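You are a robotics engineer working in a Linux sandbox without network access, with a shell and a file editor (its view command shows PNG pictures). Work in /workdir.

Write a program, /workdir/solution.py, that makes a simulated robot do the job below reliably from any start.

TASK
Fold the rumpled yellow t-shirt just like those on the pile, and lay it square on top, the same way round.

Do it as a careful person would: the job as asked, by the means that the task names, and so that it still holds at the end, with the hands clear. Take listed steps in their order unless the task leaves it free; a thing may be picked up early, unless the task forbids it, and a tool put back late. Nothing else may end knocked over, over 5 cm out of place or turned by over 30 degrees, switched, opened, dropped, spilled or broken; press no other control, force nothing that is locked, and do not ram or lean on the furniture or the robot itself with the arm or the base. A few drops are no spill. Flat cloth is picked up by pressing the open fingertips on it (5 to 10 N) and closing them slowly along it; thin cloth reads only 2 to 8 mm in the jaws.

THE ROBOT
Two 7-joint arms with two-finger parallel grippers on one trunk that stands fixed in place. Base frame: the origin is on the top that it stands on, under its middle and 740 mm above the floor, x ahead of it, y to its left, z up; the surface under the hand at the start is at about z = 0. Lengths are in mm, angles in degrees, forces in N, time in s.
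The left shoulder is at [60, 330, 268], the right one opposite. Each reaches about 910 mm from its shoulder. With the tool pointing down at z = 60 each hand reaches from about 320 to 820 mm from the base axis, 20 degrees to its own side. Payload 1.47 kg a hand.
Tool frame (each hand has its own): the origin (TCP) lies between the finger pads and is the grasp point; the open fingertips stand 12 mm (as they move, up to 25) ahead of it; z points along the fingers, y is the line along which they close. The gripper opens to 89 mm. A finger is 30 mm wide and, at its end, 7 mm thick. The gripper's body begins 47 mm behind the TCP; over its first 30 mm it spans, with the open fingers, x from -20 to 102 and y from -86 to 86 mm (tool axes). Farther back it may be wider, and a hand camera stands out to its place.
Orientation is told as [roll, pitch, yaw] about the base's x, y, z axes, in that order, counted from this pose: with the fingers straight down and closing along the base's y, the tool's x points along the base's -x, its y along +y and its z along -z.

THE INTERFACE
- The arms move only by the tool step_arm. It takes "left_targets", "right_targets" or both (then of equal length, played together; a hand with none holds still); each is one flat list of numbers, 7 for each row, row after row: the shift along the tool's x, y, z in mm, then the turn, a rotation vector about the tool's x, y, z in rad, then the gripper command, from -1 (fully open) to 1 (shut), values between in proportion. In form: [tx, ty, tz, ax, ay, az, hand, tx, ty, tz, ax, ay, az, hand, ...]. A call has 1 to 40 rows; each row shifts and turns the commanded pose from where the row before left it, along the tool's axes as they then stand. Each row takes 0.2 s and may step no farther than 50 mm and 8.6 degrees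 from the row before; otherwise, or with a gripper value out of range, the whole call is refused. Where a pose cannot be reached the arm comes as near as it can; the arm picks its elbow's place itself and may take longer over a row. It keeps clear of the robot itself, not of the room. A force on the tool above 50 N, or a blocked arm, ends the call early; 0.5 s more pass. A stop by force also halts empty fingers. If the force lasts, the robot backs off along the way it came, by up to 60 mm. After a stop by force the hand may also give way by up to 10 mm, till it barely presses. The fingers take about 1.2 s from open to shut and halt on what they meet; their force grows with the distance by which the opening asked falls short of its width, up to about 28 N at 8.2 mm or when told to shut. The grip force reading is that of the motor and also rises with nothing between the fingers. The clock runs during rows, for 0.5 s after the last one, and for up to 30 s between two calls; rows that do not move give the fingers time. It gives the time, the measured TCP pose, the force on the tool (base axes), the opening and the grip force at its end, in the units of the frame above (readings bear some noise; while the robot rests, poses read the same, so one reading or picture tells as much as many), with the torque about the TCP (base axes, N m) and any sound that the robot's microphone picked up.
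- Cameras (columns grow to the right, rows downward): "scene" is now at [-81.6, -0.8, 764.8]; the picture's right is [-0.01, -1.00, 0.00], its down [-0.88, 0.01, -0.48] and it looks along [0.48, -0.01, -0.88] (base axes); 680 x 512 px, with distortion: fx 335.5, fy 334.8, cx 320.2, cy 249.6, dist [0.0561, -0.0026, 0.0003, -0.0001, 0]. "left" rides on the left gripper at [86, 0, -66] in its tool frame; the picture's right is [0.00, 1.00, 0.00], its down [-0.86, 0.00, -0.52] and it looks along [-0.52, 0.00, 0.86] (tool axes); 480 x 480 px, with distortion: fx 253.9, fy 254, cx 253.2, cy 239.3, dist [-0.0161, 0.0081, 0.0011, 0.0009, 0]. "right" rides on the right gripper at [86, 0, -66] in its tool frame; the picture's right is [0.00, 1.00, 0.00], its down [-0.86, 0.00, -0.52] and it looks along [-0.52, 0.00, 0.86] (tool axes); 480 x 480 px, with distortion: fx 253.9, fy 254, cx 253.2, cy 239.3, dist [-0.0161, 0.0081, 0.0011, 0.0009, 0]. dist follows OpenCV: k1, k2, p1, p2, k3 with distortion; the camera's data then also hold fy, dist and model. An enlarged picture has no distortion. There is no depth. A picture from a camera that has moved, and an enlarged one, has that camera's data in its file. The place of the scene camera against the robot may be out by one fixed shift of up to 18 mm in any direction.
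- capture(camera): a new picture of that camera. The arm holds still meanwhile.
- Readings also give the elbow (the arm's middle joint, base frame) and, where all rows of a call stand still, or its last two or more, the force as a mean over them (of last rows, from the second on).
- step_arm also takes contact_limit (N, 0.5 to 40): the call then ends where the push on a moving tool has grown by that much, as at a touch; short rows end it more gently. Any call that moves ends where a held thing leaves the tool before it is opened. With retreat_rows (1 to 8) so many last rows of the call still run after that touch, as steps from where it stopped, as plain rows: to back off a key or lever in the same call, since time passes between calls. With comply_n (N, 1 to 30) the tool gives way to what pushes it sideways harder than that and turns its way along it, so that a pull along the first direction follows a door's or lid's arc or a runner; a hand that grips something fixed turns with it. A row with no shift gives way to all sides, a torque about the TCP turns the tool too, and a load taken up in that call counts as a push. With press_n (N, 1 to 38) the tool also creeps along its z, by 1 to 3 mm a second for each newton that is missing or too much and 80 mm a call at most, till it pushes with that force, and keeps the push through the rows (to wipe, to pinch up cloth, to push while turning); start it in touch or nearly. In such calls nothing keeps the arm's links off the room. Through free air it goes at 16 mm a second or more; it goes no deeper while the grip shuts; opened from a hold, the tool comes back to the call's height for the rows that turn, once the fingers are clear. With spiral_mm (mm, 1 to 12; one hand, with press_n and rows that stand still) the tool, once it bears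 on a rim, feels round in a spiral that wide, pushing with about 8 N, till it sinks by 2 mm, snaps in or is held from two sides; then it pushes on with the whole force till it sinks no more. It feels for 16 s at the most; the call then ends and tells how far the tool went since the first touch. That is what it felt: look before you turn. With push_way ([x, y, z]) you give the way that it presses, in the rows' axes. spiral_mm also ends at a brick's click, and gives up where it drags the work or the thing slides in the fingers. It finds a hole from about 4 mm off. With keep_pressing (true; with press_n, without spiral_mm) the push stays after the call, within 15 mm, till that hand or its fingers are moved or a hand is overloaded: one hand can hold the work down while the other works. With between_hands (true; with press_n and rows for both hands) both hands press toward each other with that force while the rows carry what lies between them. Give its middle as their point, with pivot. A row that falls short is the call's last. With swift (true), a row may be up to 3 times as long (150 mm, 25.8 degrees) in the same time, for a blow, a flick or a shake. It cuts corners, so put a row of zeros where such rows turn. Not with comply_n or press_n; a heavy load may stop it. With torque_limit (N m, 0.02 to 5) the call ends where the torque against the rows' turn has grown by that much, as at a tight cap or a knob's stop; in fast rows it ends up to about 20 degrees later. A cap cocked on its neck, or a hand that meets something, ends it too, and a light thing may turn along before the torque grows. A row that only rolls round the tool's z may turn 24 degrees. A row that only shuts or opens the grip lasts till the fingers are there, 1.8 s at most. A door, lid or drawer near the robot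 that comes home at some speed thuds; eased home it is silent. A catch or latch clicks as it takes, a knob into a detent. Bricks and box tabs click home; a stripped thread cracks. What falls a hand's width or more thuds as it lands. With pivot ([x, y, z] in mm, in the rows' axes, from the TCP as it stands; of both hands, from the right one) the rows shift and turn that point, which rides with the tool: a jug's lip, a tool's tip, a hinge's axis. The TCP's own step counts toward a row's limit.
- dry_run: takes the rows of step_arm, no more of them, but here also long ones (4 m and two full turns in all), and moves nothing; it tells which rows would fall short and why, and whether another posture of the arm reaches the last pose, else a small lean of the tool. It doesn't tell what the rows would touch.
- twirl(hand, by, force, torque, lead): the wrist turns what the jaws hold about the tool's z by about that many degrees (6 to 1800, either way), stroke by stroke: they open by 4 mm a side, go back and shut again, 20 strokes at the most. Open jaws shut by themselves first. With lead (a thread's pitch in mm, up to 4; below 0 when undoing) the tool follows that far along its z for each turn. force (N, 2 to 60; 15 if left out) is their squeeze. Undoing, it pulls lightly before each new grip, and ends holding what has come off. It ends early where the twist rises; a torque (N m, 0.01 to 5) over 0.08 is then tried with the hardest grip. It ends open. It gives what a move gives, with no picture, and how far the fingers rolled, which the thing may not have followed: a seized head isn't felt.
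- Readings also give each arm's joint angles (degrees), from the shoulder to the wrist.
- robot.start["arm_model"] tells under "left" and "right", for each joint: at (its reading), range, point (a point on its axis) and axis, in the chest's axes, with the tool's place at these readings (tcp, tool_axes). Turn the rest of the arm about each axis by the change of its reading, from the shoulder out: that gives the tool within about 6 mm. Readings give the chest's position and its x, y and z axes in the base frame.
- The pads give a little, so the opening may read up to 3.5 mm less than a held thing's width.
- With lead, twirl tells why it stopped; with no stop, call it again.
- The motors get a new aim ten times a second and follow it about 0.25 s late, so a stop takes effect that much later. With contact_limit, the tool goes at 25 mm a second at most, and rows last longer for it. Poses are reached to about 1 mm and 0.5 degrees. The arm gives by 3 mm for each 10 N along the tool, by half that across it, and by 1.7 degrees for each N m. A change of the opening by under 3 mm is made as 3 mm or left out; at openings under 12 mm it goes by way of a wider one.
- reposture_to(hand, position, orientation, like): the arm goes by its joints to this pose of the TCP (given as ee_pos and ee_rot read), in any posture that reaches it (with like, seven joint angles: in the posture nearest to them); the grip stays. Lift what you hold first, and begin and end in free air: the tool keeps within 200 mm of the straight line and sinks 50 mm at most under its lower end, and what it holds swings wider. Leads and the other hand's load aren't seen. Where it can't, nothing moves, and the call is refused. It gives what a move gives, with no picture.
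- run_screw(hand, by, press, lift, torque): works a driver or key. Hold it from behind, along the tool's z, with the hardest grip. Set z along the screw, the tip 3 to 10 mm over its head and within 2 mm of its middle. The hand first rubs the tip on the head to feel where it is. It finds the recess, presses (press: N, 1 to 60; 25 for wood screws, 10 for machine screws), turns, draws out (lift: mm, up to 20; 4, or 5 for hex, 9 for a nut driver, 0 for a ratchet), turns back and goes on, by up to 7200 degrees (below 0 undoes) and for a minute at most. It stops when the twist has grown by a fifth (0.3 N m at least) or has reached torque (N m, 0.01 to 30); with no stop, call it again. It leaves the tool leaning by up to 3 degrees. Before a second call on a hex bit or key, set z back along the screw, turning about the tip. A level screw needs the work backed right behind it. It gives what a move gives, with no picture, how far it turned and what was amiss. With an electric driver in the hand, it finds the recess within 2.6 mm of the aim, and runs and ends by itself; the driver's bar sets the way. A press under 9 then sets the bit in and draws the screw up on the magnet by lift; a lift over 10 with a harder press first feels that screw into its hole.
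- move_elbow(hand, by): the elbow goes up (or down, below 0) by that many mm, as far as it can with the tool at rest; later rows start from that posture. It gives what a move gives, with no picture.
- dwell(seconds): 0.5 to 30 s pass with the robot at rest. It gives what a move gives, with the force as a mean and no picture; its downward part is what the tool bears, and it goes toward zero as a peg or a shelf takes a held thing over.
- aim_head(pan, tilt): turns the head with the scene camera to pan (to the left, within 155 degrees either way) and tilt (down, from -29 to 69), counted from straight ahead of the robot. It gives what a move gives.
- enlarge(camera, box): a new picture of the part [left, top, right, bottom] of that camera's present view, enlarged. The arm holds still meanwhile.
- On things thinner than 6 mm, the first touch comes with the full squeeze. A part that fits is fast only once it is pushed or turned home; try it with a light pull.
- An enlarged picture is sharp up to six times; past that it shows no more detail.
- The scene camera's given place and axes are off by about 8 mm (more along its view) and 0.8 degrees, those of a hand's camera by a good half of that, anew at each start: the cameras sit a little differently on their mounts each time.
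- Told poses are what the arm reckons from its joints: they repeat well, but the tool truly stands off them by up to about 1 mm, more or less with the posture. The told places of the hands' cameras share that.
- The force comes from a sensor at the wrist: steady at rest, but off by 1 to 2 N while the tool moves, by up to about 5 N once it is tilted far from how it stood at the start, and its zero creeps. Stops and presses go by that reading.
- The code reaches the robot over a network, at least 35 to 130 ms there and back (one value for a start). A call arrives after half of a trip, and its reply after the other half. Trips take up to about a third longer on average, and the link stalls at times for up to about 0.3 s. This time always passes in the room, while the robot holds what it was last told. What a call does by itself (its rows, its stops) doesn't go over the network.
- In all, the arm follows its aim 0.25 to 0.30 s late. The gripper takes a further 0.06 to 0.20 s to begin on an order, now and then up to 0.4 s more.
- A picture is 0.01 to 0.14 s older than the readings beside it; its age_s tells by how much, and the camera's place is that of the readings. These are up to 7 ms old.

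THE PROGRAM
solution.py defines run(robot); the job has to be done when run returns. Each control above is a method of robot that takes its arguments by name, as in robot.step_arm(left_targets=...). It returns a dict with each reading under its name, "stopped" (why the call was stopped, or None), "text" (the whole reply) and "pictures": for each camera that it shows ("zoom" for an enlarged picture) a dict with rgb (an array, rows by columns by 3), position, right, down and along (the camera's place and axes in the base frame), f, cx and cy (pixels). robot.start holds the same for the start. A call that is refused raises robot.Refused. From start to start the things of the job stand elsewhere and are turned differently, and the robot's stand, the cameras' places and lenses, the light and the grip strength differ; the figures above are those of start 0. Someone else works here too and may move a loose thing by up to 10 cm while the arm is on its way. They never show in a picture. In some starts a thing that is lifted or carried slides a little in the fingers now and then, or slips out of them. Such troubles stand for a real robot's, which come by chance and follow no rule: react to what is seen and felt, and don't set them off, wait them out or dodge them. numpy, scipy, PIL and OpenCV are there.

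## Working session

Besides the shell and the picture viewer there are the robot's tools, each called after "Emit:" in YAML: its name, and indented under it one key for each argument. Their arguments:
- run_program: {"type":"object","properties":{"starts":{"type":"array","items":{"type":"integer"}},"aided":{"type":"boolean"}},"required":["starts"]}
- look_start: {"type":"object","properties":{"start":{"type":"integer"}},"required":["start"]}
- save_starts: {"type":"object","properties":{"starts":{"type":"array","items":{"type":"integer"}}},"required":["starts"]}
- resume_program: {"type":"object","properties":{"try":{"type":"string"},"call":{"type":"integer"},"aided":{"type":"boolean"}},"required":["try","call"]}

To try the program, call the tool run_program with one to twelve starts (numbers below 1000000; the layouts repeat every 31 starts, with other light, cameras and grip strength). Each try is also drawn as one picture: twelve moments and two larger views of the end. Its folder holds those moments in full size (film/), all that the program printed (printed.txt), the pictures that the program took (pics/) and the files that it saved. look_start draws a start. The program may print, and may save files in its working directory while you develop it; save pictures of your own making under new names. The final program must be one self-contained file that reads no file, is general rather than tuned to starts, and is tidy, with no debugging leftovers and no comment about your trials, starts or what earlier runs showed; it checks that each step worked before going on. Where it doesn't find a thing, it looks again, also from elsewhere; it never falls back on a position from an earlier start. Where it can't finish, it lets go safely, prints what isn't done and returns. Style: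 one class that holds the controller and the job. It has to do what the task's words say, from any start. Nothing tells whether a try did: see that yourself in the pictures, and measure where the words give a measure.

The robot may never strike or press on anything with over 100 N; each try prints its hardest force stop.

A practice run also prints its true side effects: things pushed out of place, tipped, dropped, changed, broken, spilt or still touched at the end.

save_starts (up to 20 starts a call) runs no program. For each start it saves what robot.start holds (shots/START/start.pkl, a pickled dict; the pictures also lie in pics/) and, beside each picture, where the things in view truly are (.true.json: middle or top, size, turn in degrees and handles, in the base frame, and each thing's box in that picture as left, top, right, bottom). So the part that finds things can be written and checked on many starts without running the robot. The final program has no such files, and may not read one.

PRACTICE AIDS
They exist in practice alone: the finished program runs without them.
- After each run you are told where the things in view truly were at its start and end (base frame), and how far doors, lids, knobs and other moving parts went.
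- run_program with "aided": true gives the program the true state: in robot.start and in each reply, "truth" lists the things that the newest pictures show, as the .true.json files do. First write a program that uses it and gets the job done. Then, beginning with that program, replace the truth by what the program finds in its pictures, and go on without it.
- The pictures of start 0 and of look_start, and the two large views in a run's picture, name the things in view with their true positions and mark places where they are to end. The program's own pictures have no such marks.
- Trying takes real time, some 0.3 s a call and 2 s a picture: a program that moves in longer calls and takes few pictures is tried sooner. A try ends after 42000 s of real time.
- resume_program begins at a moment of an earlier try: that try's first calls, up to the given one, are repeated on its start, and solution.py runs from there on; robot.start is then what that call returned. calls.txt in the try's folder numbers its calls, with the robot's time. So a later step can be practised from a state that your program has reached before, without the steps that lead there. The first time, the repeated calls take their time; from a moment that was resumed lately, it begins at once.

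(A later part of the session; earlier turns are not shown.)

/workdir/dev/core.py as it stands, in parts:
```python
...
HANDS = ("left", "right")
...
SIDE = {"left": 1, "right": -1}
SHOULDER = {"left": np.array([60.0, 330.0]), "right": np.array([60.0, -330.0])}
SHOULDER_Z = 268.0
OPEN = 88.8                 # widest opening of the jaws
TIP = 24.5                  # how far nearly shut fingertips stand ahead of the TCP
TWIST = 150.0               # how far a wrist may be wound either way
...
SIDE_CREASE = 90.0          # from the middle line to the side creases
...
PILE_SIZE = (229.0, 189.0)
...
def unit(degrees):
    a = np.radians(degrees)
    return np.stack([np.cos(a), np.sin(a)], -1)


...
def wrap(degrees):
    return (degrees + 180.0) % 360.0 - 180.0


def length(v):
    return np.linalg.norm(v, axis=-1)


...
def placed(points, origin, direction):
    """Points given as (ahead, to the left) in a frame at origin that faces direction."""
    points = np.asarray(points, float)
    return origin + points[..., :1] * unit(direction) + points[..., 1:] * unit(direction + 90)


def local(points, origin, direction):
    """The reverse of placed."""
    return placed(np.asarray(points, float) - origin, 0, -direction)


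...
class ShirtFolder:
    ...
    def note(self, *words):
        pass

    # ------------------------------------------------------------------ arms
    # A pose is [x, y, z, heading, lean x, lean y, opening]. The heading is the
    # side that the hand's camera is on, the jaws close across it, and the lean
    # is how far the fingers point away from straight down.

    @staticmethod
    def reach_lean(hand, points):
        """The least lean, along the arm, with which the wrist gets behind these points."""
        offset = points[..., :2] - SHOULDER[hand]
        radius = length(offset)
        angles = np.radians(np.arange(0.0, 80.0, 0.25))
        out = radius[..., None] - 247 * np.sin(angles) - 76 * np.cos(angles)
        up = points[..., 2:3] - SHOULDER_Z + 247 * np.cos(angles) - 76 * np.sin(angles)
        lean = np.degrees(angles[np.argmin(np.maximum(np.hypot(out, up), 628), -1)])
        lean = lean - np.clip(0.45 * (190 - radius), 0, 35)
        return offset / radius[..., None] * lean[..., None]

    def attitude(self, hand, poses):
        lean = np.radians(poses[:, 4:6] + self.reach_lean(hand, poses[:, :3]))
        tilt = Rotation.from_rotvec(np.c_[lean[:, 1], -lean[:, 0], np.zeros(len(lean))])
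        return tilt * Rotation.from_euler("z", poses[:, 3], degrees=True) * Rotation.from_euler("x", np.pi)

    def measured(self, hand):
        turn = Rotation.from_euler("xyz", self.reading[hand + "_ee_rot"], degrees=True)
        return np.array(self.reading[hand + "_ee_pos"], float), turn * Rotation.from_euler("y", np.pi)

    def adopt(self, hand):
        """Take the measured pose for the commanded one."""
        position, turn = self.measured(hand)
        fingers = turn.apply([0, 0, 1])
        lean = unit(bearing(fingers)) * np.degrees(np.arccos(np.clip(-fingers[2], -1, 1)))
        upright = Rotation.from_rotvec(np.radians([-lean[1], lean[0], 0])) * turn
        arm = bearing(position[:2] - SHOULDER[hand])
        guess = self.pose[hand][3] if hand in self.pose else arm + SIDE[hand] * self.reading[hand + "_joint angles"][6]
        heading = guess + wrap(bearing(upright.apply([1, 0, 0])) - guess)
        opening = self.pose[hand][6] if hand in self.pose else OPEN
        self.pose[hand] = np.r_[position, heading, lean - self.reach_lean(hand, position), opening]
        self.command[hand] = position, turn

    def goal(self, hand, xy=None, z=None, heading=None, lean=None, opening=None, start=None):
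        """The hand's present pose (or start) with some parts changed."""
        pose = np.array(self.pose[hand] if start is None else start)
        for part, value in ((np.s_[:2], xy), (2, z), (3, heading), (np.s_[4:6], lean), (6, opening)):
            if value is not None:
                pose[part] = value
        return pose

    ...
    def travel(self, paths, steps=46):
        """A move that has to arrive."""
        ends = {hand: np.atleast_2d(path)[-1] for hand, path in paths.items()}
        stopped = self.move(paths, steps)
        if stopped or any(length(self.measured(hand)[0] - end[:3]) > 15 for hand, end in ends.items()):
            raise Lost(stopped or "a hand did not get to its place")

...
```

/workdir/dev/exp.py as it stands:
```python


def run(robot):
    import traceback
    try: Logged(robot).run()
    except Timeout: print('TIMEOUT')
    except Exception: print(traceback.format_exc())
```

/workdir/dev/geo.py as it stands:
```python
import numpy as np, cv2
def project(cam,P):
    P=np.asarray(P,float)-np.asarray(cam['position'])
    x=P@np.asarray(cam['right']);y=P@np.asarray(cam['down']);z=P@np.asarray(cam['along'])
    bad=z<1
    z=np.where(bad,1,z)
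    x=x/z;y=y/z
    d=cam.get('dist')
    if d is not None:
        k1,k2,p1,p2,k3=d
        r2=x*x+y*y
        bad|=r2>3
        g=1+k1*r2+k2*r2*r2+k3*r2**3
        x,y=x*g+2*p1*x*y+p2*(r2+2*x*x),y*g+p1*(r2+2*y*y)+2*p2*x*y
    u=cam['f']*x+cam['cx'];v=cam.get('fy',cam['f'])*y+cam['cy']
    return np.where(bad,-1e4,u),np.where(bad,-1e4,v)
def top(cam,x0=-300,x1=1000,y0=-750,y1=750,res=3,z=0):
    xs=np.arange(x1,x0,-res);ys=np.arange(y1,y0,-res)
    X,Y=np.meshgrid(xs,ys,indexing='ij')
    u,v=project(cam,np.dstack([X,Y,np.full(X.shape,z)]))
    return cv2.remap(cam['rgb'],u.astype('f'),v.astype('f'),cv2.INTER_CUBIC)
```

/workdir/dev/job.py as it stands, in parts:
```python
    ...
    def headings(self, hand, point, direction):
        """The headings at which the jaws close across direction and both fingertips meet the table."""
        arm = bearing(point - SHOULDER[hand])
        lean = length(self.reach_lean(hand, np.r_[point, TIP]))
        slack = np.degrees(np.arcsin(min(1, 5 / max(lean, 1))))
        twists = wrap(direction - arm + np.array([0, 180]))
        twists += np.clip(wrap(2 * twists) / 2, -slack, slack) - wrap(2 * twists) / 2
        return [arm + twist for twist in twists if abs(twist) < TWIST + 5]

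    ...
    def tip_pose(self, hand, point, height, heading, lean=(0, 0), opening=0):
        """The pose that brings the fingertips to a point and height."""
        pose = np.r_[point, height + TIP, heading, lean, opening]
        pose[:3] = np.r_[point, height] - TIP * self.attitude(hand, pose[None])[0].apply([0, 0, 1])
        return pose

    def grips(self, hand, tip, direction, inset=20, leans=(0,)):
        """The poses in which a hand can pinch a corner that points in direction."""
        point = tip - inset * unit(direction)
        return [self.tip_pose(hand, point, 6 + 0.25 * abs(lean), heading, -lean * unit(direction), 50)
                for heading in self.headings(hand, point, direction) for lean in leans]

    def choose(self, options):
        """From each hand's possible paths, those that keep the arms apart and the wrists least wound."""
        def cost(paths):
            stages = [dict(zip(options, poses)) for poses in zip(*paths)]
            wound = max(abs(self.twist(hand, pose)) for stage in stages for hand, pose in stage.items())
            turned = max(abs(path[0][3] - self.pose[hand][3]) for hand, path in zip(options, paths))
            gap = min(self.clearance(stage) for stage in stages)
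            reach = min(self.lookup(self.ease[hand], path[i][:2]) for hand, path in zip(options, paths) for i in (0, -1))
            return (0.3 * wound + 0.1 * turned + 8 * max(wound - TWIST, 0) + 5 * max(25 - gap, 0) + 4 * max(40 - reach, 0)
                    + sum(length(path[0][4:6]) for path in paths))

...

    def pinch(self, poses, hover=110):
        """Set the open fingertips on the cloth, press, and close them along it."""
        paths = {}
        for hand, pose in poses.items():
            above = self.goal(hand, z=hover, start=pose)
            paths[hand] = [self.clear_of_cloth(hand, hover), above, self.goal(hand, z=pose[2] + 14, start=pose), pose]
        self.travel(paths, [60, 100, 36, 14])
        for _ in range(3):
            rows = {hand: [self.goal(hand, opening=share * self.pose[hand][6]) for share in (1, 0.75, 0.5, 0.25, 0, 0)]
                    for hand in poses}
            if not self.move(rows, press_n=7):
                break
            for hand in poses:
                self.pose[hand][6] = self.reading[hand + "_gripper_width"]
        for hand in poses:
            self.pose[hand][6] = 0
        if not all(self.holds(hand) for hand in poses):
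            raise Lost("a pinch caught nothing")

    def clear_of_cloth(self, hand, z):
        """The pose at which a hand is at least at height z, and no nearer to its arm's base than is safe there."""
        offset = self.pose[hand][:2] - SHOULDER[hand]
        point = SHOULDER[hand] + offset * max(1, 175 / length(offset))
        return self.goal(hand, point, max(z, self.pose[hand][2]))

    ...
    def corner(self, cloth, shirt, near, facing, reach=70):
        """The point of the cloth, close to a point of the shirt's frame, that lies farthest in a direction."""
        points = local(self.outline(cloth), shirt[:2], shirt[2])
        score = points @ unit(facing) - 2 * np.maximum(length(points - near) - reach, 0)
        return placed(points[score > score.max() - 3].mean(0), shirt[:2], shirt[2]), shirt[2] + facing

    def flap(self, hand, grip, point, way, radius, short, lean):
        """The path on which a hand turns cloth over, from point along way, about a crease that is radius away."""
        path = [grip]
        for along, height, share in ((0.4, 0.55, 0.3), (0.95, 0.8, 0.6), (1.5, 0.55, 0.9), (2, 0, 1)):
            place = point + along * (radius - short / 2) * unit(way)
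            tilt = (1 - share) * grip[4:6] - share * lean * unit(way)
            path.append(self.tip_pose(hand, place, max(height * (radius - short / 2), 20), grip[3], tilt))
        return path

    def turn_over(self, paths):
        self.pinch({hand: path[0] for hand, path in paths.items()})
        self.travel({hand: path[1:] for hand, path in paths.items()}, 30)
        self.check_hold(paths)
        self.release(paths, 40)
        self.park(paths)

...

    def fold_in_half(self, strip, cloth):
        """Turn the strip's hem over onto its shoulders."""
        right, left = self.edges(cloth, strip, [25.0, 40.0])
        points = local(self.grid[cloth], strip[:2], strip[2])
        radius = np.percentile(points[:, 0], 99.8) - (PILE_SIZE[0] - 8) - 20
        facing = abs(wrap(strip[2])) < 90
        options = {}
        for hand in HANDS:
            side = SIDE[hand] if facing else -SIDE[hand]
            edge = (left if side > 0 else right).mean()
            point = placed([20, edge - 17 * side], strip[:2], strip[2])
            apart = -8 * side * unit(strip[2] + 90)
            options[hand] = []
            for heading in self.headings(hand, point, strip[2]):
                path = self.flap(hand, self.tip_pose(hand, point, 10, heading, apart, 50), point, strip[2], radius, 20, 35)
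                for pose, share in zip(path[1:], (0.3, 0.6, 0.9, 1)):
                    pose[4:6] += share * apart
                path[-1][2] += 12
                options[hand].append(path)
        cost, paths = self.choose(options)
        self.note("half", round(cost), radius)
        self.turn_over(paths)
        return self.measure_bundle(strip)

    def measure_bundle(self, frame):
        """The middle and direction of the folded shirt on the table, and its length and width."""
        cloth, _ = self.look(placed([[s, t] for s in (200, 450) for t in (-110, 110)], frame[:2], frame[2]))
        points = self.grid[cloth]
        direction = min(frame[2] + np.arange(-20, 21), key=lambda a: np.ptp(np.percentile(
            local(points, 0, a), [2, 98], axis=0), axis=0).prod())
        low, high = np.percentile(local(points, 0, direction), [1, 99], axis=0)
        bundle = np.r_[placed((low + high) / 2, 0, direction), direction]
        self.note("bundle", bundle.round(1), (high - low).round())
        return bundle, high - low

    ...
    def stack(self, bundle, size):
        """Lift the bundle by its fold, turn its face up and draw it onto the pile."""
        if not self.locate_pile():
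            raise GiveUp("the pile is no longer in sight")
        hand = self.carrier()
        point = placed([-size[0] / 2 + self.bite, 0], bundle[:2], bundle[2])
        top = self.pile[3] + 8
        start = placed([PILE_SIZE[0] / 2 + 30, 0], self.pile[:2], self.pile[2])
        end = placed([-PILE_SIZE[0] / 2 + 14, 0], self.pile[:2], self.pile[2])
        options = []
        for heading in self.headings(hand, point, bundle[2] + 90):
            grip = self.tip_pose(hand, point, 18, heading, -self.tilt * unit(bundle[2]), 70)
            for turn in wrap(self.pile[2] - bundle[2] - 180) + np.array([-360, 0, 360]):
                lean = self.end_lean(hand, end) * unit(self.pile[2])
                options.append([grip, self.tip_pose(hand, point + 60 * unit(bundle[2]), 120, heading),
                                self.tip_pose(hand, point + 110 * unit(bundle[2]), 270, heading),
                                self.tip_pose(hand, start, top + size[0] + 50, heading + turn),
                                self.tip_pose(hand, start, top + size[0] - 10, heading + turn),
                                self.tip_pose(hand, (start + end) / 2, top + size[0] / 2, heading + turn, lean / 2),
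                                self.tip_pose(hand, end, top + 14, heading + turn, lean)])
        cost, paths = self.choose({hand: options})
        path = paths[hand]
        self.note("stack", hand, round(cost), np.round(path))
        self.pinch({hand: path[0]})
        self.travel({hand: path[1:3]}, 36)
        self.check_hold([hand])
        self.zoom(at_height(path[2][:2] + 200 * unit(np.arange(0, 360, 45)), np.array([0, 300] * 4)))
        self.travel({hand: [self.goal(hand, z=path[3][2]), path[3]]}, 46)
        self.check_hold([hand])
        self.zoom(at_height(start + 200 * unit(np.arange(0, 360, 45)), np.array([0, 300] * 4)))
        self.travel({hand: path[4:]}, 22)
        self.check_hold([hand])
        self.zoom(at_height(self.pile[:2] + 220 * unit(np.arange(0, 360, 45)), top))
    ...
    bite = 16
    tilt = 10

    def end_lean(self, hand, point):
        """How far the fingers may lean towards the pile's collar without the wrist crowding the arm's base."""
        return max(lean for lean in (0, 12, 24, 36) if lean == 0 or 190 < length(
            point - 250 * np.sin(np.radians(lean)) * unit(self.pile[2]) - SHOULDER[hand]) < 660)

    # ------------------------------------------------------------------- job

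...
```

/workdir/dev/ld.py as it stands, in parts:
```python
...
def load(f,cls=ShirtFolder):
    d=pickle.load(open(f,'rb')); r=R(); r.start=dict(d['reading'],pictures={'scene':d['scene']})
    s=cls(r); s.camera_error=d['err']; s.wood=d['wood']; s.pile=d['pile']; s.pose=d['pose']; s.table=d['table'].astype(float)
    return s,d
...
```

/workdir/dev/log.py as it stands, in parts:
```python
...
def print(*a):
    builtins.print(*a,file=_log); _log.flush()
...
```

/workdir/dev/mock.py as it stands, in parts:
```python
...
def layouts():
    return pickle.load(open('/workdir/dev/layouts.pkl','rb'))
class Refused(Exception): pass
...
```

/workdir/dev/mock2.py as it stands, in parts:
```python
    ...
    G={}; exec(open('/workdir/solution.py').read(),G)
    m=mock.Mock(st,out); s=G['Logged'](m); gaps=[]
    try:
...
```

```bash
cd /workdir/dev; python3 - <<'EOF'
s=open('core.py').read()
a=s.index('    @staticmethod\n    def reach_lean'); b=s.index('    def measured')
s=s[:a]+'''    @staticmethod
    def reach_lean(hand, poses):
        """The lean along the arm that has to be added so that the wrist is neither too far nor too near."""
        offset = poses[..., :2] - SHOULDER[hand]
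        radius = length(offset)
        along = offset / radius[..., None]
        angles = np.arange(-60.0, 80.0, 0.25)
        sine, cosine = np.sin(np.radians(angles)), np.cos(np.radians(angles))
        out = radius[..., None] - 247 * sine - 76 * cosine
        wrist = np.hypot(out, poses[..., 2:3] - SHOULDER_Z + 247 * cosine - 76 * sine)
        least = angles[np.argmin(np.maximum(wrist, 628), -1)]
        most = np.clip(np.minimum(0.45 * (radius - 190), 0.28 * (radius - 190)), -35, 90)
        asked = (poses[..., 4:6] * along).sum(-1)
        return along * (np.clip(asked, least, most) - asked)[..., None]

    def attitude(self, hand, poses):
        lean = np.radians(poses[:, 4:6] + self.reach_lean(hand, poses))
        tilt = Rotation.from_rotvec(np.c_[lean[:, 1], -lean[:, 0], np.zeros(len(lean))])
        return tilt * Rotation.from_euler("z", poses[:, 3], degrees=True) * Rotation.from_euler("x", np.pi)

'''+s[b:]
s=s.replace('''        opening = self.pose[hand][6] if hand in self.pose else OPEN
        self.pose[hand] = np.r_[position, heading, lean - self.reach_lean(hand, position), opening]
''','''        last = self.pose.get(hand, np.r_[position, heading, lean, OPEN])
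        added = self.reach_lean(hand, np.r_[position, last[3:]])
        self.pose[hand] = np.r_[position, heading, lean - added, last[6]]
''')
open('core.py','w').write(s)
s=open('job.py').read()
s=s.replace("self.reach_lean(hand, np.r_[point, TIP])","self.reach_lean(hand, np.r_[point, TIP, 0, 0, 0])")
a=s.index('    def fold_in_half'); b=s.index('    def measure_bundle')
s=s[:a]+'''    def fold_in_half(self, strip, cloth):
        """Turn the strip's hem over onto its shoulders."""
        crease = np.percentile(local(self.grid[cloth], strip[:2], strip[2])[:, 0], 99.8) - (PILE_SIZE[0] - 8)
        options = {}
        for hand in HANDS:
            side = SIDE[hand] if abs(wrap(strip[2])) < 90 else -SIDE[hand]
            tip, direction = self.corner(cloth, strip, [0, SIDE_CREASE * side], 135 * side)
            point = tip - 20 * unit(direction)
            radius = crease - local(point, strip[:2], strip[2])[0]
            options[hand] = [self.flap(hand, grip, point, strip[2], radius, 24, 30, 28, -12 * side * unit(strip[2] + 90))
                             for grip in self.grips(hand, tip, direction, leans=(10, 20))]
        cost, paths = self.choose(options)
        self.note("half", round(cost), radius)
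        self.turn_over(paths)
        return self.measure_bundle(strip)

'''+s[b:]
a=s.index('    def flap'); b=s.index('    def turn_over')
s=s[:a]+'''    def flap(self, hand, grip, point, way, radius, short, lean, floor=20, aside=0):
        """The path on which a hand turns cloth over, from point along way, about a crease that is radius away."""
        path = [grip]
        for along, height, share in ((0.4, 0.55, 0.3), (0.95, 0.8, 0.6), (1.5, 0.55, 0.9), (2, 0, 1)):
            place = point + along * (radius - short / 2) * unit(way)
            tilt = (1 - share) * grip[4:6] + share * (aside - lean * unit(way))
            path.append(self.tip_pose(hand, place, max(height * (radius - short / 2), floor), grip[3], tilt))
        return path

'''+s[b:]
a=s.index('    def end_lean'); b=s.index('    # ------------------------------------------------------------------- job')
s=s[:a]+s[b:]
s=s.replace("self.end_lean(hand, end) * unit","self.end_lean * unit").replace("    tilt = 10\n","    tilt = 10\n    end_lean = 36\n")
open('job.py','w').write(s)
EOF
cat core.py job.py log.py exp.py > ../solution.py
(python3 mock2.py 0 1 3 4 6 8 10 10n 11 12 13 13n > /tmp/m1.txt 2>&1 &  python3 mock2.py 14 17 18 19 21 22 23 26 27 29 0n 22n > /tmp/m2.txt 2>&1; wait); cut -c1-200 /tmp/m1.txt /tmp/m2.txt
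```

```text
== 0 clock 80 issues 0 [['side', '1', '78', '[array(['], ['side', '-1', '93', '[array(['], ['half', '200'], ['stack', 'right', '513', '[[']]
== 1 clock 79 issues 0 [['side', '1', '292', '[array(['], ['side', '-1', '145', '[array(['], ['half', '292'], ['stack', 'right', '430', '[[']]
== 3 clock 78 issues 0 [['side', '1', '29', '[array(['], ['side', '-1', '33', '[array(['], ['half', '195'], ['stack', 'right', '515', '[[']]
== 4 clock 81 issues 0 [['side', '1', '170', '[array(['], ['side', '-1', '83', '[array(['], ['half', '127'], ['stack', 'right', '548', '[[']]
== 6 clock 80 issues 0 [['side', '1', '136', '[array(['], ['side', '-1', '187', '[array(['], ['half', '318'], ['stack', 'right', '427', '[[']]
== 8 clock 77 issues 0 [['side', '1', '42', '[array(['], ['side', '-1', '42', '[array(['], ['half', '190'], ['stack', 'left', '433', '[[476.']]
== 10 clock 79 issues 0 [['side', '1', '97', '[array(['], ['side', '-1', '442', '[array(['], ['half', '284'], ['stack', 'left', '584', '[[']]
== 10n clock 80 issues 0 [['side', '1', '214', '[array(['], ['side', '-1', '149', '[array(['], ['half', '209'], ['stack', 'left', '435', '[[']]
== 11 clock 76 issues 0 [['side', '1', '42', '[array(['], ['side', '-1', '42', '[array(['], ['half', '193'], ['stack', 'left', '430', '[[478.']]
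== 12 clock 81 issues 0 [['side', '1', '43', '[array(['], ['side', '-1', '40', '[array(['], ['half', '200'], ['stack', 'right', '544', '[[']]
== 13 clock 79 issues 0 [['side', '1', '42', '[array(['], ['side', '-1', '42', '[array(['], ['half', '198'], ['stack', 'right', '521', '[[']]
== 13n clock 77 issues 0 [['side', '1', '116', '[array(['], ['side', '-1', '154', '[array(['], ['half', '55'], ['stack', 'right', '520', '[[']]
== 14 clock 80 issues 0 [['side', '1', '198', '[array(['], ['side', '-1', '153', '[array(['], ['half', '323'], ['stack', 'right', '474', '[[']]
== 17 clock 76 issues 0 [['side', '1', '46', '[array(['], ['side', '-1', '32', '[array(['], ['half', '192'], ['stack', 'left', '441', '[[450.']]
== 18 clock 80 issues 0 [['side', '1', '154', '[array(['], ['side', '-1', '99', '[array(['], ['half', '329'], ['stack', 'right', '449', '[[']]
== 19 clock 79 issues 0 [['side', '1', '131', '[array(['], ['side', '-1', '253', '[array(['], ['half', '431'], ['stack', 'right', '608', '[[']]
== 21 clock 79 issues 0 [['side', '1', '109', '[array(['], ['side', '-1', '129', '[array(['], ['half', '266'], ['stack', 'right', '453', '[[']]
== 22 clock 78 issues 0 [['side', '1', '37', '[array(['], ['side', '-1', '35', '[array(['], ['half', '197'], ['stack', 'right', '499', '[[']]
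MOCK! 57.6 overstretched 26
== 23 clock 79 issues 1 [['side', '1', '29', '[array(['], ['side', '-1', '40', '[array(['], ['half', '76'], ['stack', 'left', '424', '[[']]
== 26 clock 79 issues 0 [['side', '1', '166', '[array(['], ['side', '-1', '173', '[array(['], ['half', '340'], ['stack', 'right', '416', '[[']]
MOCK! 58.4 overstretched 25
MOCK! 58.6 overstretched 27
MOCK! 58.8 overstretched 28
== 27 clock 83 issues 3 [['side', '1', '267', '[array(['], ['side', '-1', '177', '[array(['], ['half', '240'], ['stack', 'right', '474', '[[']]
== 29 clock 80 issues 0 [['side', '1', '194', '[array(['], ['side', '-1', '153', '[array(['], ['half', '337'], ['stack', 'right', '438', '[[']]
== 0n clock 78 issues 0 [['side', '1', '112', '[array(['], ['side', '-1', '78', '[array(['], ['half', '232'], ['stack', 'right', '511', '[[']]
== 22n clock 77 issues 0 [['side', '1', '187', '[array(['], ['side', '-1', '139', '[array(['], ['half', '268'], ['stack', 'right', '514', '[[']]
```

```bash
cd /workdir/dev; python3 - <<'EOF'
import pickle
st=pickle.load(open('../shots/0/start.pkl','rb'))
print([j['range'] for j in st['arm_model']['left']['joints']] if 'joints' in st['arm_model']['left'] else st['arm_model']['left'])
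EOF
grep -A3 -E '^half' /tmp/mock/start13/log.txt | cut -c1-200; ls ../runs/006_start11/film; cat ../runs/006_start11/printed.txt | head
```

```text
{'at': [84.3, -32.83, -51.5, 125.46, -25.77, 77.74, -136.36], 'range': [[-175.0, 175.0], [-116.0, 118.0], [-175.0, 175.0], [-3.0, 181.0], [-175.0, 175.0], [-95.0, 178.0], [-175.0, 175.0]], 'point': [[60.0, 330.0, 0.0], [60.0, 330.0, 0.0], [44.2, 488.0, 246.2], [87.8, 464.8, 264.0], [364.2, 248.2, 259.4], [364.2, 248.2, 259.4], [419.3, 195.9, 162.4]], 'axis': [[0.0, 0.0, -1.0], [0.9951, 0.0993, 0.0], [0.0538, -0.5394, -0.8403], [0.5542, 0.7162, -0.4242], [-0.7078, 0.6736, 0.2126], [0.6895, 0.7243, 0.0007], [-0.0003, -0.0007, 1.0]], 'slides': [False, False, False, False, False, False, False], 'tcp': [419.3, 196.0, 12.6], 'tool_axes': [[-1.0, -0.0008, -0.0003], [-0.0008, 1.0, 0.0007], [0.0003, 0.0007, -1.0]]}
half 198 200.0007215191262
t=50.0 {'swift': True} rows=8 
     l [245, 68, 33, -45, 7, -7, 50] at [244.9, 68.4, 32.6] miss 0.0 F [0.0, 0.0, 0.0] w 50.0 0 q [49, -6, 5, 168, -7, 8, 17]
     r [241, -72, 34, 45, 14, 14, 50] at [241.0, -72.1, 34.0] miss 0.1 F [0.0, 0.0, 0.0] w 50.0 0 q [18, -7, 41, 175, 3, -9, 12]
00_0s.png
01_8s.png
02_14s.png
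03_26s.png
04_35s.png
05_49s.png
06_54s.png
07_69s.png
08_76s.png
09_89s.png
10_94s.png
11_102s.png
```

```bash
cd /workdir/dev; python3 - <<'EOF'
s=open('job.py').read()
s=s.replace('''    def pinch(self, poses, hover=110):
        """Set the open fingertips on the cloth, press, and close them along it."""''','''    def pinch(self, poses, hover=110, sweep=(0, 0)):
        """Set the open fingertips on the cloth, press, and close them along it, shifting by sweep meanwhile."""''')
s=s.replace('''            rows = {hand: [self.goal(hand, opening=share * self.pose[hand][6]) for share in (1, 0.75, 0.5, 0.25, 0, 0)]
                    for hand in poses}
''','''            rows = {hand: [self.goal(hand, pose[:2] + (1 - share * self.pose[hand][6] / pose[6]) * np.array(sweep),
                                     opening=share * self.pose[hand][6]) for share in self.closing]
                    for hand, pose in poses.items()}
''')
s=s.replace('''    def clear_of_cloth''','''    closing = (1, 0.75, 0.5, 0.25, 0, 0)

    def clear_of_cloth''')
a=s.index('            tip, direction = self.corner(cloth, strip'); b=s.index('        cost, paths = self.choose(options)\n        self.note("half"')
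s=s[:a]+'''            tip, direction = self.corner(cloth, strip, [0, SIDE_CREASE * side], 135 * side)
            outward = side * unit(strip[2] + 90)
            if self.half == "A":
                point = tip - 20 * unit(direction)
                grips = self.grips(hand, tip, direction, leans=(22,))
            else:
                heading = strip[2] + side * (90 if self.half == "B" else 135 if abs(wrap(strip[2])) > 90 else 45)
                point = tip - 16 * outward + (12 if self.half == "B" else 16) * unit(strip[2])
                grips = [self.tip_pose(hand, point, 10, h, -14 * unit(heading), 44) for h in self.headings(hand, point, heading)]
            radius = crease - local(point, strip[:2], strip[2])[0]
            options[hand] = [self.flap(hand, grip, point, strip[2], radius, 24, 30, 28, -(20 if self.half == "A" else 14) * outward)
                             for grip in grips]
'''+s[b:]
s=s.replace("placed([-size[0] / 2 + self.bite, 0]","placed([-size[0] / 2 + self.bite, 0]")
s=s.replace('''        for heading in self.headings(hand, point, bundle[2] + 90):
            grip = self.tip_pose(hand, point, 18, heading, -self.tilt * unit(bundle[2]), 70)''','''        for heading in self.headings(hand, point, bundle[2] + self.across):
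            grip = self.tip_pose(hand, point, 20, heading, self.tilt * unit(bundle[2]), 60)''')
s=s.replace("        self.pinch({hand: path[0]})\n        self.travel({hand: path[1:3]}","        self.closing = (1, 1, 1, 1, 0.8, 0.6, 0.4, 0.2, 0, 0, 0)\n        self.pinch({hand: path[0]}, sweep=self.sweep * unit(bundle[2]))\n        self.travel({hand: path[1:3]}")
s=s.replace("    tilt = 10\n","    tilt = 8\n    across = 90\n    sweep = 0\n    half = 'B'\n")
s=s.replace("if abs(twist) < TWIST + 5]","if abs(twist) < TWIST + 12]")
s=s.replace("8 * max(wound - TWIST, 0)","4 * max(wound - TWIST, 0)")
open('job.py','w').write(s)
import pickle,numpy as np
L=pickle.load(open('layouts.pkl','rb'))
piles=[[int(x) for x in L[k]['pile'][:2]] for k in range(31)]
open('exp.py','w').write(f'''

PILES=np.array({piles})
ORDER=[13,16,15,22,30,25,8,2,7,23,4,18]
class Exp(Logged):
    attempts=2
    limit=270
    def prepare(s):
        super().prepare()
        k=int(np.argmin(length(PILES-s.pile[:2]))); k=ORDER.index(k) if k in ORDER else k
        s.half='BAC'[k%3]
        s.bite,s.sweep,s.across,s.tilt=[(-3,25,90,8),(10,25,90,8),(16,0,90,8),(16,0,0,0)][k%4]
        print('variant',k,s.half,s.bite,s.sweep,s.across)
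def run(robot):
    import traceback
    try: Exp(robot).run()
    except Timeout: print('TIMEOUT')
    except Exception: print(traceback.format_exc())
''')
s=open('mock2.py').read().replace("G['Logged']","G['Exp']")
open('mock2.py','w').write(s)
EOF
cat core.py job.py log.py exp.py > ../solution.py
(python3 mock2.py 13 16 15 22 30 25 13n 15n > /tmp/m1.txt 2>&1 &  python3 mock2.py 8 2 7 23 4 18 16n 4n > /tmp/m2.txt 2>&1; wait); cut -c1-200 /tmp/m1.txt /tmp/m2.txt; grep -h variant /tmp/mock/start{13,16,15,22,30,25,8,2,7,23,4,18}/log.txt
```

```text
== 13 clock 80 issues 0 [['side', '1', '42', '[array(['], ['side', '-1', '42', '[array(['], ['half', '80'], ['stack', 'right', '519', '[[']]
MOCK! 53.0 overstretched 25
MOCK! 53.2 overstretched 25
MOCK! 53.4 overstretched 26
MOCK! 53.6 overstretched 26
MOCK! 53.8 overstretched 26
MOCK! 54.0 overstretched 26
MOCK! 54.2 overstretched 27
MOCK! 54.4 overstretched 27
MOCK! 54.6 overstretched 27
MOCK! 54.8 overstretched 27
MOCK! 55.0 overstretched 27
MOCK! 55.2 overstretched 27
MOCK! 55.4 overstretched 27
MOCK! 55.6 overstretched 27
MOCK! 55.8 overstretched 27
== 16 clock 80 issues 15 [['side', '1', '73', '[array(['], ['side', '-1', '73', '[array(['], ['half', '122'], ['stack', 'right', '468', '[[']]
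MOCK! 51.0 overstretched 44
MOCK! 51.2 overstretched 44
MOCK! 52.0 overstretched 44
MOCK! 52.2 overstretched 44
MOCK! 52.4 overstretched 44
MOCK! 52.6 overstretched 45
MOCK! 52.8 overstretched 45
MOCK! 53.0 overstretched 45
MOCK! 53.2 overstretched 45
MOCK! 53.4 overstretched 45
MOCK! 53.6 overstretched 46
MOCK! 53.8 overstretched 46
MOCK! 54.0 overstretched 46
MOCK! 54.2 overstretched 46
MOCK! 54.4 overstretched 46
MOCK! 54.6 overstretched 47
MOCK! 54.8 overstretched 47
MOCK! 55.0 overstretched 47
MOCK! 55.2 overstretched 47
== 15 clock 77 issues 19 [['side', '1', '67', '[array(['], ['side', '-1', '93', '[array(['], ['half', '81'], ['stack', 'left', '432', '[[407.']]
== 22 clock 80 issues 0 [['side', '1', '37', '[array(['], ['side', '-1', '35', '[array(['], ['half', '93'], ['stack', 'right', '518', '[[']]
MOCK! 53.4 overstretched 25
MOCK! 53.6 overstretched 25
MOCK! 54.4 overstretched 26
MOCK! 54.6 overstretched 26
MOCK! 54.8 overstretched 26
MOCK! 55.0 overstretched 26
MOCK! 55.2 overstretched 27
MOCK! 55.4 overstretched 27
MOCK! 55.6 overstretched 27
MOCK! 55.8 overstretched 27
MOCK! 56.0 overstretched 28
MOCK! 56.2 overstretched 28
MOCK! 56.4 overstretched 28
MOCK! 56.6 overstretched 28
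MOCK! 56.8 overstretched 28
MOCK! 57.0 overstretched 29
MOCK! 57.2 overstretched 29
MOCK! 57.4 overstretched 29
MOCK! 57.6 overstretched 29
MOCK! 57.8 overstretched 29
== 30 clock 81 issues 20 [['side', '1', '43', '[array(['], ['side', '-1', '42', '[array(['], ['half', '81'], ['stack', 'right', '439', '[[']]
MOCK! 52.6 overstretched 43
MOCK! 52.8 overstretched 43
MOCK! 53.6 overstretched 43
MOCK! 53.8 overstretched 43
MOCK! 54.0 overstretched 43
MOCK! 54.2 overstretched 44
MOCK! 54.4 overstretched 44
MOCK! 54.6 overstretched 44
MOCK! 54.8 overstretched 44
MOCK! 55.0 overstretched 44
MOCK! 55.2 overstretched 45
MOCK! 55.4 overstretched 45
MOCK! 55.6 overstretched 45
MOCK! 55.8 overstretched 45
MOCK! 56.0 overstretched 46
MOCK! 56.2 overstretched 46
MOCK! 56.4 overstretched 46
MOCK! 56.6 overstretched 46
MOCK! 56.8 overstretched 47
== 25 clock 80 issues 19 [['side', '1', '122', '[array(['], ['side', '-1', '26', '[array(['], ['half', '68'], ['stack', 'right', '486', '[[']]
MOCK! 56.8 short left [247.  92.  49.] 8 1 [-12. -28.  81. 180. -10. -18. 174.]
== 13n clock 78 issues 1 [['side', '1', '116', '[array(['], ['side', '-1', '154', '[array(['], ['half', '81'], ['stack', 'right', '518', '[[']]
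MOCK! 51.6 overstretched 44
MOCK! 51.8 overstretched 44
MOCK! 52.6 overstretched 44
MOCK! 52.8 overstretched 44
MOCK! 53.0 overstretched 44
MOCK! 53.2 overstretched 45
MOCK! 53.4 overstretched 45
MOCK! 53.6 overstretched 45
MOCK! 53.8 overstretched 45
MOCK! 54.0 overstretched 46
MOCK! 54.2 overstretched 46
MOCK! 54.4 overstretched 46
MOCK! 54.6 overstretched 46
MOCK! 54.8 overstretched 46
MOCK! 55.0 overstretched 47
MOCK! 55.2 overstretched 47
MOCK! 55.4 overstretched 47
MOCK! 55.6 overstretched 47
MOCK! 55.8 overstretched 47
== 15n clock 80 issues 19 [['side', '1', '23', '[array(['], ['side', '-1', '21', '[array(['], ['half', '145'], ['stack', 'left', '425', '[[349.']]
== 8 clock 78 issues 0 [['side', '1', '42', '[array(['], ['side', '-1', '42', '[array(['], ['half', '80'], ['stack', 'left', '431', '[[469.']]
MOCK! 53.8 overstretched 26
MOCK! 54.0 overstretched 26
MOCK! 54.2 overstretched 26
MOCK! 54.4 overstretched 27
MOCK! 54.6 overstretched 27
MOCK! 54.8 overstretched 27
MOCK! 55.0 overstretched 27
MOCK! 55.2 overstretched 27
MOCK! 55.4 overstretched 27
MOCK! 55.6 overstretched 27
MOCK! 55.8 overstretched 28
MOCK! 56.0 overstretched 28
MOCK! 56.2 overstretched 28
MOCK! 56.4 overstretched 28
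== 2 clock 80 issues 14 [['side', '1', '138', '[array(['], ['side', '-1', '44', '[array(['], ['half', '203'], ['stack', 'right', '514', '[[']]
MOCK! 52.6 overstretched 44
MOCK! 52.8 overstretched 44
MOCK! 53.6 overstretched 44
MOCK! 53.8 overstretched 45
MOCK! 54.0 overstretched 45
MOCK! 54.2 overstretched 45
MOCK! 54.4 overstretched 45
MOCK! 54.6 overstretched 46
MOCK! 54.8 overstretched 46
MOCK! 55.0 overstretched 46
MOCK! 55.2 overstretched 46
MOCK! 55.4 overstretched 46
MOCK! 55.6 overstretched 47
MOCK! 55.8 overstretched 47
MOCK! 56.0 overstretched 47
MOCK! 56.2 overstretched 47
MOCK! 56.4 overstretched 47
MOCK! 56.6 overstretched 48
MOCK! 56.8 overstretched 48
== 7 clock 81 issues 19 [['side', '1', '144', '[array(['], ['side', '-1', '85', '[array(['], ['half', '68'], ['stack', 'right', '463', '[[']]
== 23 clock 80 issues 0 [['side', '1', '29', '[array(['], ['side', '-1', '40', '[array(['], ['half', '122'], ['stack', 'left', '422', '[[']]
MOCK! 55.8 overstretched 25
MOCK! 56.0 overstretched 25
MOCK! 56.2 overstretched 25
MOCK! 56.4 overstretched 26
MOCK! 56.6 overstretched 26
MOCK! 56.8 overstretched 26
MOCK! 57.0 overstretched 26
MOCK! 57.2 overstretched 26
MOCK! 57.4 overstretched 26
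== 4 clock 81 issues 9 [['side', '1', '170', '[array(['], ['side', '-1', '83', '[array(['], ['half', '238'], ['stack', 'right', '546', '[[']]
MOCK! 53.4 overstretched 43
MOCK! 53.6 overstretched 43
MOCK! 54.4 overstretched 43
MOCK! 54.6 overstretched 44
MOCK! 54.8 overstretched 44
MOCK! 55.0 overstretched 44
MOCK! 55.2 overstretched 44
MOCK! 55.4 overstretched 44
MOCK! 55.6 overstretched 45
MOCK! 55.8 overstretched 45
MOCK! 56.0 overstretched 45
MOCK! 56.2 overstretched 45
MOCK! 56.4 overstretched 45
MOCK! 56.6 overstretched 46
MOCK! 56.8 overstretched 46
MOCK! 57.0 overstretched 46
MOCK! 57.2 overstretched 47
MOCK! 57.4 overstretched 48
MOCK! 57.6 overstretched 48
== 18 clock 82 issues 19 [['side', '1', '154', '[array(['], ['side', '-1', '99', '[array(['], ['half', '155'], ['stack', 'right', '487', '[[']]
MOCK! 53.0 overstretched 25
MOCK! 53.2 overstretched 25
MOCK! 53.4 overstretched 26
MOCK! 53.6 overstretched 26
MOCK! 53.8 overstretched 26
MOCK! 54.0 overstretched 26
MOCK! 54.2 overstretched 27
MOCK! 54.4 overstretched 27
MOCK! 54.6 overstretched 27
MOCK! 54.8 overstretched 27
MOCK! 55.0 overstretched 27
MOCK! 55.2 overstretched 27
MOCK! 55.4 overstretched 28
MOCK! 55.6 overstretched 28
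MOCK! 55.8 overstretched 28
MOCK! 56.0 overstretched 28
MOCK! 56.2 overstretched 28
MOCK! 60.8 short right [367.   0. 110.] 21 3 [ 174.  -76.  -87.  102.  111.  -86. -174.]
Lost: a hand did not get to its place
== 16n clock 62 issues 18 [['side', '1', '23', '[array(['], ['side', '-1', '23', '[array(['], ['half', '80'], ['stack', 'right', '483', '[[']]
MOCK! 53.8 overstretched 25
MOCK! 54.0 overstretched 25
MOCK! 54.2 overstretched 26
MOCK! 54.4 overstretched 26
MOCK! 54.6 overstretched 26
MOCK! 54.8 overstretched 26
MOCK! 55.0 overstretched 27
MOCK! 55.2 overstretched 27
MOCK! 55.4 overstretched 27
MOCK! 55.6 overstretched 27
MOCK! 55.8 overstretched 27
MOCK! 56.0 overstretched 28
MOCK! 56.2 overstretched 28
MOCK! 56.4 overstretched 28
MOCK! 56.6 overstretched 29
MOCK! 56.8 overstretched 29
MOCK! 57.0 overstretched 30
== 4n clock 79 issues 17 [['side', '1', '99', '[array(['], ['side', '-1', '152', '[array(['], ['half', '550'], ['stack', 'right', '523', '[[']]
variant 0 B -3 25 90
variant 1 A 10 25 90
variant 2 C 16 0 90
variant 3 B 16 0 0
variant 4 A -3 25 90
variant 5 C 10 25 90
variant 6 B 16 0 90
variant 7 A 16 0 0
variant 8 C -3 25 90
variant 9 B 10 25 90
variant 10 A 16 0 90
variant 11 C 16 0 0
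```

```bash
cd /workdir/dev; (python3 mock.py 13 16 15  > /tmp/m1.txt 2>&1 &  python3 mock.py 8 2 7 > /tmp/m2.txt 2>&1; wait); cut -c1-200 /tmp/m1.txt /tmp/m2.txt; for k in 13 16 15 8 2 7; do echo == $k; grep -E '^(take|hanging|match|flat|Start|The|Trace|  File|[A-Za-z]*Error|side|half|stack|TIME)' /tmp/mock/start$k/log.txt | cut -c1-180; done
```

```text
MOCK! 55.2 overstretched 44
MOCK! 55.4 overstretched 44
MOCK! 56.2 overstretched 44
MOCK! 56.4 overstretched 37
MOCK! 56.6 overstretched 32
MOCK! 56.8 overstretched 28
MOCK! 57.0 overstretched 25
MOCK! 57.6 overstretched 26
MOCK! 57.8 overstretched 29
MOCK! 58.4 overstretched 29
MOCK! 59.2 overstretched 29
MOCK! 60.0 overstretched 38
MOCK! 60.8 overstretched 36
MOCK! 61.0 overstretched 34
MOCK! 61.2 overstretched 32
MOCK! 61.4 overstretched 30
MOCK! 61.6 overstretched 30
MOCK! 61.8 overstretched 30
MOCK! 62.0 overstretched 30
MOCK! 62.2 overstretched 30
MOCK! 62.4 overstretched 30
MOCK! 62.6 overstretched 30
MOCK! 62.8 overstretched 30
MOCK! 63.0 overstretched 30
MOCK! 63.2 overstretched 30
MOCK! 63.4 overstretched 30
MOCK! 63.6 overstretched 30
MOCK! 63.8 overstretched 30
MOCK! 64.0 overstretched 30
MOCK! 64.2 overstretched 30
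MOCK! 64.4 overstretched 30
MOCK! 64.6 overstretched 30
MOCK! 64.8 overstretched 30
MOCK! 65.0 overstretched 30
MOCK! 65.2 overstretched 30
MOCK! 86.4 overstretched 34
MOCK! 86.6 overstretched 34
MOCK! 87.4 overstretched 33
MOCK! 87.6 overstretched 33
MOCK! 87.8 overstretched 33
MOCK! 88.0 overstretched 33
MOCK! 88.2 overstretched 33
MOCK! 88.4 overstretched 33
MOCK! 88.6 overstretched 33
MOCK! 88.8 overstretched 34
MOCK! 95.6 overstretched 35
MOCK! 95.8 overstretched 35
MOCK! 96.6 overstretched 33
MOCK! 96.8 overstretched 33
MOCK! 97.0 overstretched 32
MOCK! 97.2 overstretched 33
MOCK! 97.4 overstretched 32
MOCK! 97.6 overstretched 32
MOCK! 97.8 overstretched 33
MOCK! 98.0 overstretched 36
== start 13 clock 134 issues 55 real 15
== start 16 clock 102 issues 0 real 15
MOCK! 26.6 overstretched 61
MOCK! 26.8 overstretched 61
MOCK! 28.4 overstretched 45
MOCK! 28.6 overstretched 45
MOCK! 28.8 overstretched 45
MOCK! 29.0 overstretched 45
MOCK! 29.2 overstretched 45
MOCK! 29.4 overstretched 45
MOCK! 29.6 overstretched 45
MOCK! 30.4 overstretched 55
MOCK! 31.2 overstretched 53
MOCK! 31.4 overstretched 50
MOCK! 31.6 overstretched 47
MOCK! 31.8 overstretched 47
MOCK! 32.0 overstretched 47
MOCK! 32.2 overstretched 47
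MOCK! 32.4 overstretched 47
MOCK! 32.6 overstretched 47
MOCK! 32.8 overstretched 47
MOCK! 33.0 overstretched 47
MOCK! 33.2 overstretched 47
MOCK! 33.4 overstretched 47
MOCK! 33.6 overstretched 47
MOCK! 33.8 overstretched 47
MOCK! 34.0 overstretched 47
MOCK! 34.2 overstretched 47
MOCK! 34.4 overstretched 47
MOCK! 34.6 overstretched 47
MOCK! 68.4 overstretched 34
MOCK! 68.6 overstretched 47
MOCK! 68.8 overstretched 43
MOCK! 69.0 overstretched 43
MOCK! 69.2 overstretched 47
MOCK! 69.4 overstretched 44
MOCK! 69.6 overstretched 44
MOCK! 69.8 overstretched 47
MOCK! 70.6 overstretched 57
MOCK! 71.4 overstretched 54
MOCK! 71.6 overstretched 52
MOCK! 71.8 overstretched 49
MOCK! 72.0 overstretched 49
MOCK! 72.2 overstretched 49
MOCK! 72.4 overstretched 49
MOCK! 72.6 overstretched 49
MOCK! 72.8 overstretched 49
MOCK! 73.0 overstretched 49
MOCK! 73.2 overstretched 49
MOCK! 73.4 overstretched 49
MOCK! 73.6 overstretched 49
MOCK! 73.8 overstretched 49
MOCK! 74.0 overstretched 49
MOCK! 74.2 overstretched 49
MOCK! 74.4 overstretched 49
MOCK! 74.6 overstretched 49
MOCK! 74.8 overstretched 49
MOCK! 75.0 overstretched 49
MOCK! 75.2 overstretched 49
MOCK! 75.4 overstretched 49
== start 15 clock 129 issues 58 real 23
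== start 8 clock 208 issues 0 real 27
== start 2 clock 56 issues 0 real 9
== start 7 clock 53 issues 0 real 7
== 13
take {'right': [411.0, 84.0, 30.0, 30.0, 0.0, 0.0, 50.0]} 38
take {'left': [432.0, -202.0, 30.0, -79.0, -0.0, 0.0, 50.0]} 27
hanging 283 219.0 333
match [ -30. -268.   60.] 128 {'hem': 0, 'sleeve': 0, 'cuff': 0, 'any': 1} {'left': np.float64(452.25406906460444), 'right': np.float64(213.3981803402038)}
take {'right': [341.0, -115.0, 31.0, -33.0, 0.0, -0.0, 50.0]} 41
hanging 299 510.0 4905
match [ 529.  -53. -197.] 263 {'hem': 0, 'sleeve': 0, 'cuff': 0, 'any': 1} {'left': np.float64(387.6807576532272), 'right': np.float64(303.8442929874639)}
take {'right': [601.0, 74.0, 30.0, 55.0, 0.0, 0.0, 50.0]} 50
hanging 417 351.0 0
match [692.  24. 188.] 681 {'hem': 2, 'sleeve': 0, 'cuff': 0, 'any': 1} {'left': np.float64(313.1701396963242), 'right': np.float64(368.0238113056755)}
take {'left': [657.0, 166.0, 30.0, -125.0, 0.0, 0.0, 50.0], 'right': [696.0, -127.0, 30.0, -39.0, 0.0, -0.0, 50.0]} 165
hanging 291 456.0 7443
flat [241.  -3.   0.] 717 0.998 0.0
side 1 19 [array([ -5., 148.]), array([294., 190.])]
side -1 20 [array([  20., -132.]), array([ 327., -198.])]
half 81 169.277961528675
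stack right 519 [[ 462.   -2.   44.   90.    8.    0.   60.]
== 16
take {'right': [318.0, 16.0, 31.0, 46.0, 0.0, 0.0, 50.0]} 40
Starting over: the shirt is not in sight.
take {'right': [472.0, -42.0, 30.0, 91.0, 0.0, -0.0, 50.0]} 28
take {'left': [301.0, -30.0, 30.0, -81.0, -0.0, 0.0, 50.0]} 27
hanging 446 315.0 2250
match [ 494. -106.  157.] 499 {'hem': 1, 'sleeve': 0, 'cuff': 0, 'any': 1} {'left': np.float64(345.15801079138987), 'right': np.float64(175.8581456480341)}
take {'right': [534.0, 35.0, 30.0, 27.0, 0.0, 0.0, 50.0]} 39
hanging 328 504.0 0
match [555. -60. 150.] 272 {'hem': 2, 'sleeve': 0, 'cuff': 0, 'any': 1} {'left': np.float64(421.00327794425243), 'right': np.float64(260.87135806039487)}
take {'left': [605.0, 64.0, 31.0, 29.0, 0.0, 0.0, 50.0], 'right': [464.0, -163.0, 30.0, -59.0, 0.0, -0.0, 50.0]} 62
hanging 262 432.0 8622
flat [172. -20.   2.] -31 0.868 0.0
take {'left': [194.0, 120.0, 30.0, -42.0, -0.0, 0.0, 50.0], 'right': [198.0, -118.0, 30.0, 48.0, -0.0, -0.0, 50.0]} 24
hanging 234 411.0 7722
Starting over: the hands do not hold the hem's corners.
The shirt is not folded on the pile: the shirt could not be folded.
== 15
take {'right': [317.0, 123.0, 31.0, 32.0, 0.0, 0.0, 50.0]} 38
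take {'left': [303.0, -287.0, 34.0, -37.0, 16.0, -12.0, 50.0]} 54
hanging 223 186.0 0
Starting over: no corner of the shirt lies free.
take {'right': [306.0, -74.0, 30.0, 5.0, 0.0, 0.0, 50.0]} 35
take {'left': [325.0, -217.0, 30.0, -109.0, 0.0, 0.0, 50.0]} 30
hanging 315 162.0 162
match [ 261.   33. -144.] 229 {'hem': 1, 'sleeve': 0, 'cuff': 0, 'any': 1} {'left': np.float64(-17.75794933357202), 'right': np.float64(161.3676589857966)}
take {'left': [328.0, -94.0, 30.0, -11.0, 0.0, -0.0, 50.0]} 41
hanging 210 333.0 0
match [ 247. -306.   91.] 38 {'hem': 0, 'sleeve': 0, 'cuff': 0, 'any': 1} {'left': np.float64(408.02371197272225), 'right': np.float64(206.0502016175343)}
take {'right': [470.0, 34.0, 30.0, 28.0, 0.0, 0.0, 50.0]} 47
hanging 285 333.0 0
match [ 115. -207.   64.] 159 {'hem': 0, 'sleeve': 0, 'cuff': 0, 'any': 1} {'left': np.float64(335.5418842357786), 'right': np.float64(86.36562690316721)}
take {'right': [469.0, -12.0, 30.0, -17.0, 0.0, -0.0, 50.0]} 42
hanging 347 342.0 0
match [ 49. 238. -63.] 197 {'hem': 0, 'sleeve': 1, 'cuff': 0, 'any': 1} {'left': np.float64(133.70105868105213), 'right': np.float64(435.2871390292902)}
take {'right': [405.0, 47.0, 30.0, 19.0, 0.0, 0.0, 50.0]} 47
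hanging 286 342.0 0
match [ 116. -206.   64.] 148 {'hem': 0, 'sleeve': 0, 'cuff': 0, 'any': 1} {'left': np.float64(335.0017440728797), 'right': np.float64(85.13929967646504)}
take {'right': [471.0, -9.0, 31.0, -13.0, 0.0, -0.0, 50.0]} 43
Starting over: the shirt's hem did not come free.
The shirt is not folded on the pile: the shirt could not be folded.
== 8
take {'right': [267.0, 56.0, 30.0, 43.0, -0.0, -0.0, 50.0]} 23
take {'left': [316.0, -198.0, 34.0, -90.0, 0.0, -20.0, 50.0]} 48
hanging 314 222.0 0
match [ 46. 187. -78.] 189 {'hem': 0, 'sleeve': 0, 'cuff': 0, 'any': 1} {'left': np.float64(63.87704127159823), 'right': np.float64(363.6241057411587)}
take {'left': [361.0, -123.0, 30.0, -13.0, 0.0, -0.0, 50.0]} 41
hanging 210 351.0 396
match [ 92.  64. -47.] -30 {'hem': 0, 'sleeve': 0, 'cuff': 0, 'any': 1} {'left': np.float64(51.84251366847198), 'right': np.float64(200.27742496340153)}
take {'left': [499.0, -35.0, 30.0, 13.0, 0.0, 0.0, 50.0]} 43
hanging 342 225.0 0
match [ 59. 159. -74.] 233 {'hem': 0, 'sleeve': 1, 'cuff': 0, 'any': 1} {'left': np.float64(32.95869884510632), 'right': np.float64(354.4072899719607)}
take {'left': [368.0, -103.0, 30.0, -10.0, 0.0, -0.0, 50.0]} 46
hanging 210 363.0 405
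match [109.  92. -55.] -86 {'hem': 0, 'sleeve': 0, 'cuff': 0, 'any': 1} {'left': np.float64(49.76607971135368), 'right': np.float64(214.8326190638786)}
take {'left': [488.0, -50.0, 30.0, -6.0, 0.0, -0.0, 50.0]} 45
hanging 309 234.0 360
match [ 241.   49. -138.] 167 {'hem': 0, 'sleeve': 0, 'cuff': 0, 'any': 1} {'left': np.float64(-25.047346552086324), 'right': np.float64(174.82413959414657)}
take {'left': [345.0, -116.0, 31.0, -22.0, 0.0, -0.0, 50.0]} 47
Starting over: the shirt's hem did not come free.
take {'right': [202.0, 142.0, 31.0, 89.0, 0.0, 0.0, 50.0]} 102
take {'left': [269.0, -8.0, 30.0, -62.0, -0.0, 0.0, 50.0]} 25
hanging 430 273.0 0
match [ 82. 181. -42.] 209 {'hem': 0, 'sleeve': 1, 'cuff': 0, 'any': 1} {'left': np.float64(101.33286421762801), 'right': np.float64(382.8628128623676)}
take {'left': [482.0, 137.0, 30.0, 28.0, 0.0, 0.0, 50.0]} 45
hanging 426 390.0 6948
match [613.   8. 180.] 819 {'hem': 2, 'sleeve': 0, 'cuff': 0, 'any': 1} {'left': np.float64(368.11784764826336), 'right': np.float64(369.940401936502)}
take {'left': [596.0, 154.0, 30.0, 45.0, 0.0, 0.0, 50.0], 'right': [598.0, -138.0, 30.0, -45.0, 0.0, -0.0, 50.0]} 41
hanging 287 456.0 0
flat [628.  -1. 179.] 769 0.992 0.0
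side 1 24 [array([ 23., 141.]), array([316., 182.])]
side -1 27 [array([  -1., -156.]), array([ 341., -188.])]
half 104 193.7551443945879
stack left 421 [[392.   5.  44. -91.  -8.   0.  60.]
== 2
take {'right': [354.0, 170.0, 30.0, 12.0, 0.0, 0.0, 50.0]} 287
take {'left': [356.0, -36.0, 34.0, -60.0, 10.0, -17.0, 50.0]} 127
Starting over: a pinch caught nothing.
take {'right': [322.0, 211.0, 30.0, 28.0, -0.0, -0.0, 50.0]} 273
Starting over: the shirt is not in sight.
The shirt is not folded on the pile: the shirt could not be folded.
== 7
take {'right': [351.0, 99.0, 30.0, 19.0, 0.0, 0.0, 50.0]} 237
Starting over: the shirt is not in sight.
take {'right': [312.0, 223.0, 30.0, -26.0, -0.0, 0.0, 50.0]} 230
Starting over: the shirt is not in sight.
The shirt is not folded on the pile: the shirt could not be folded.
```

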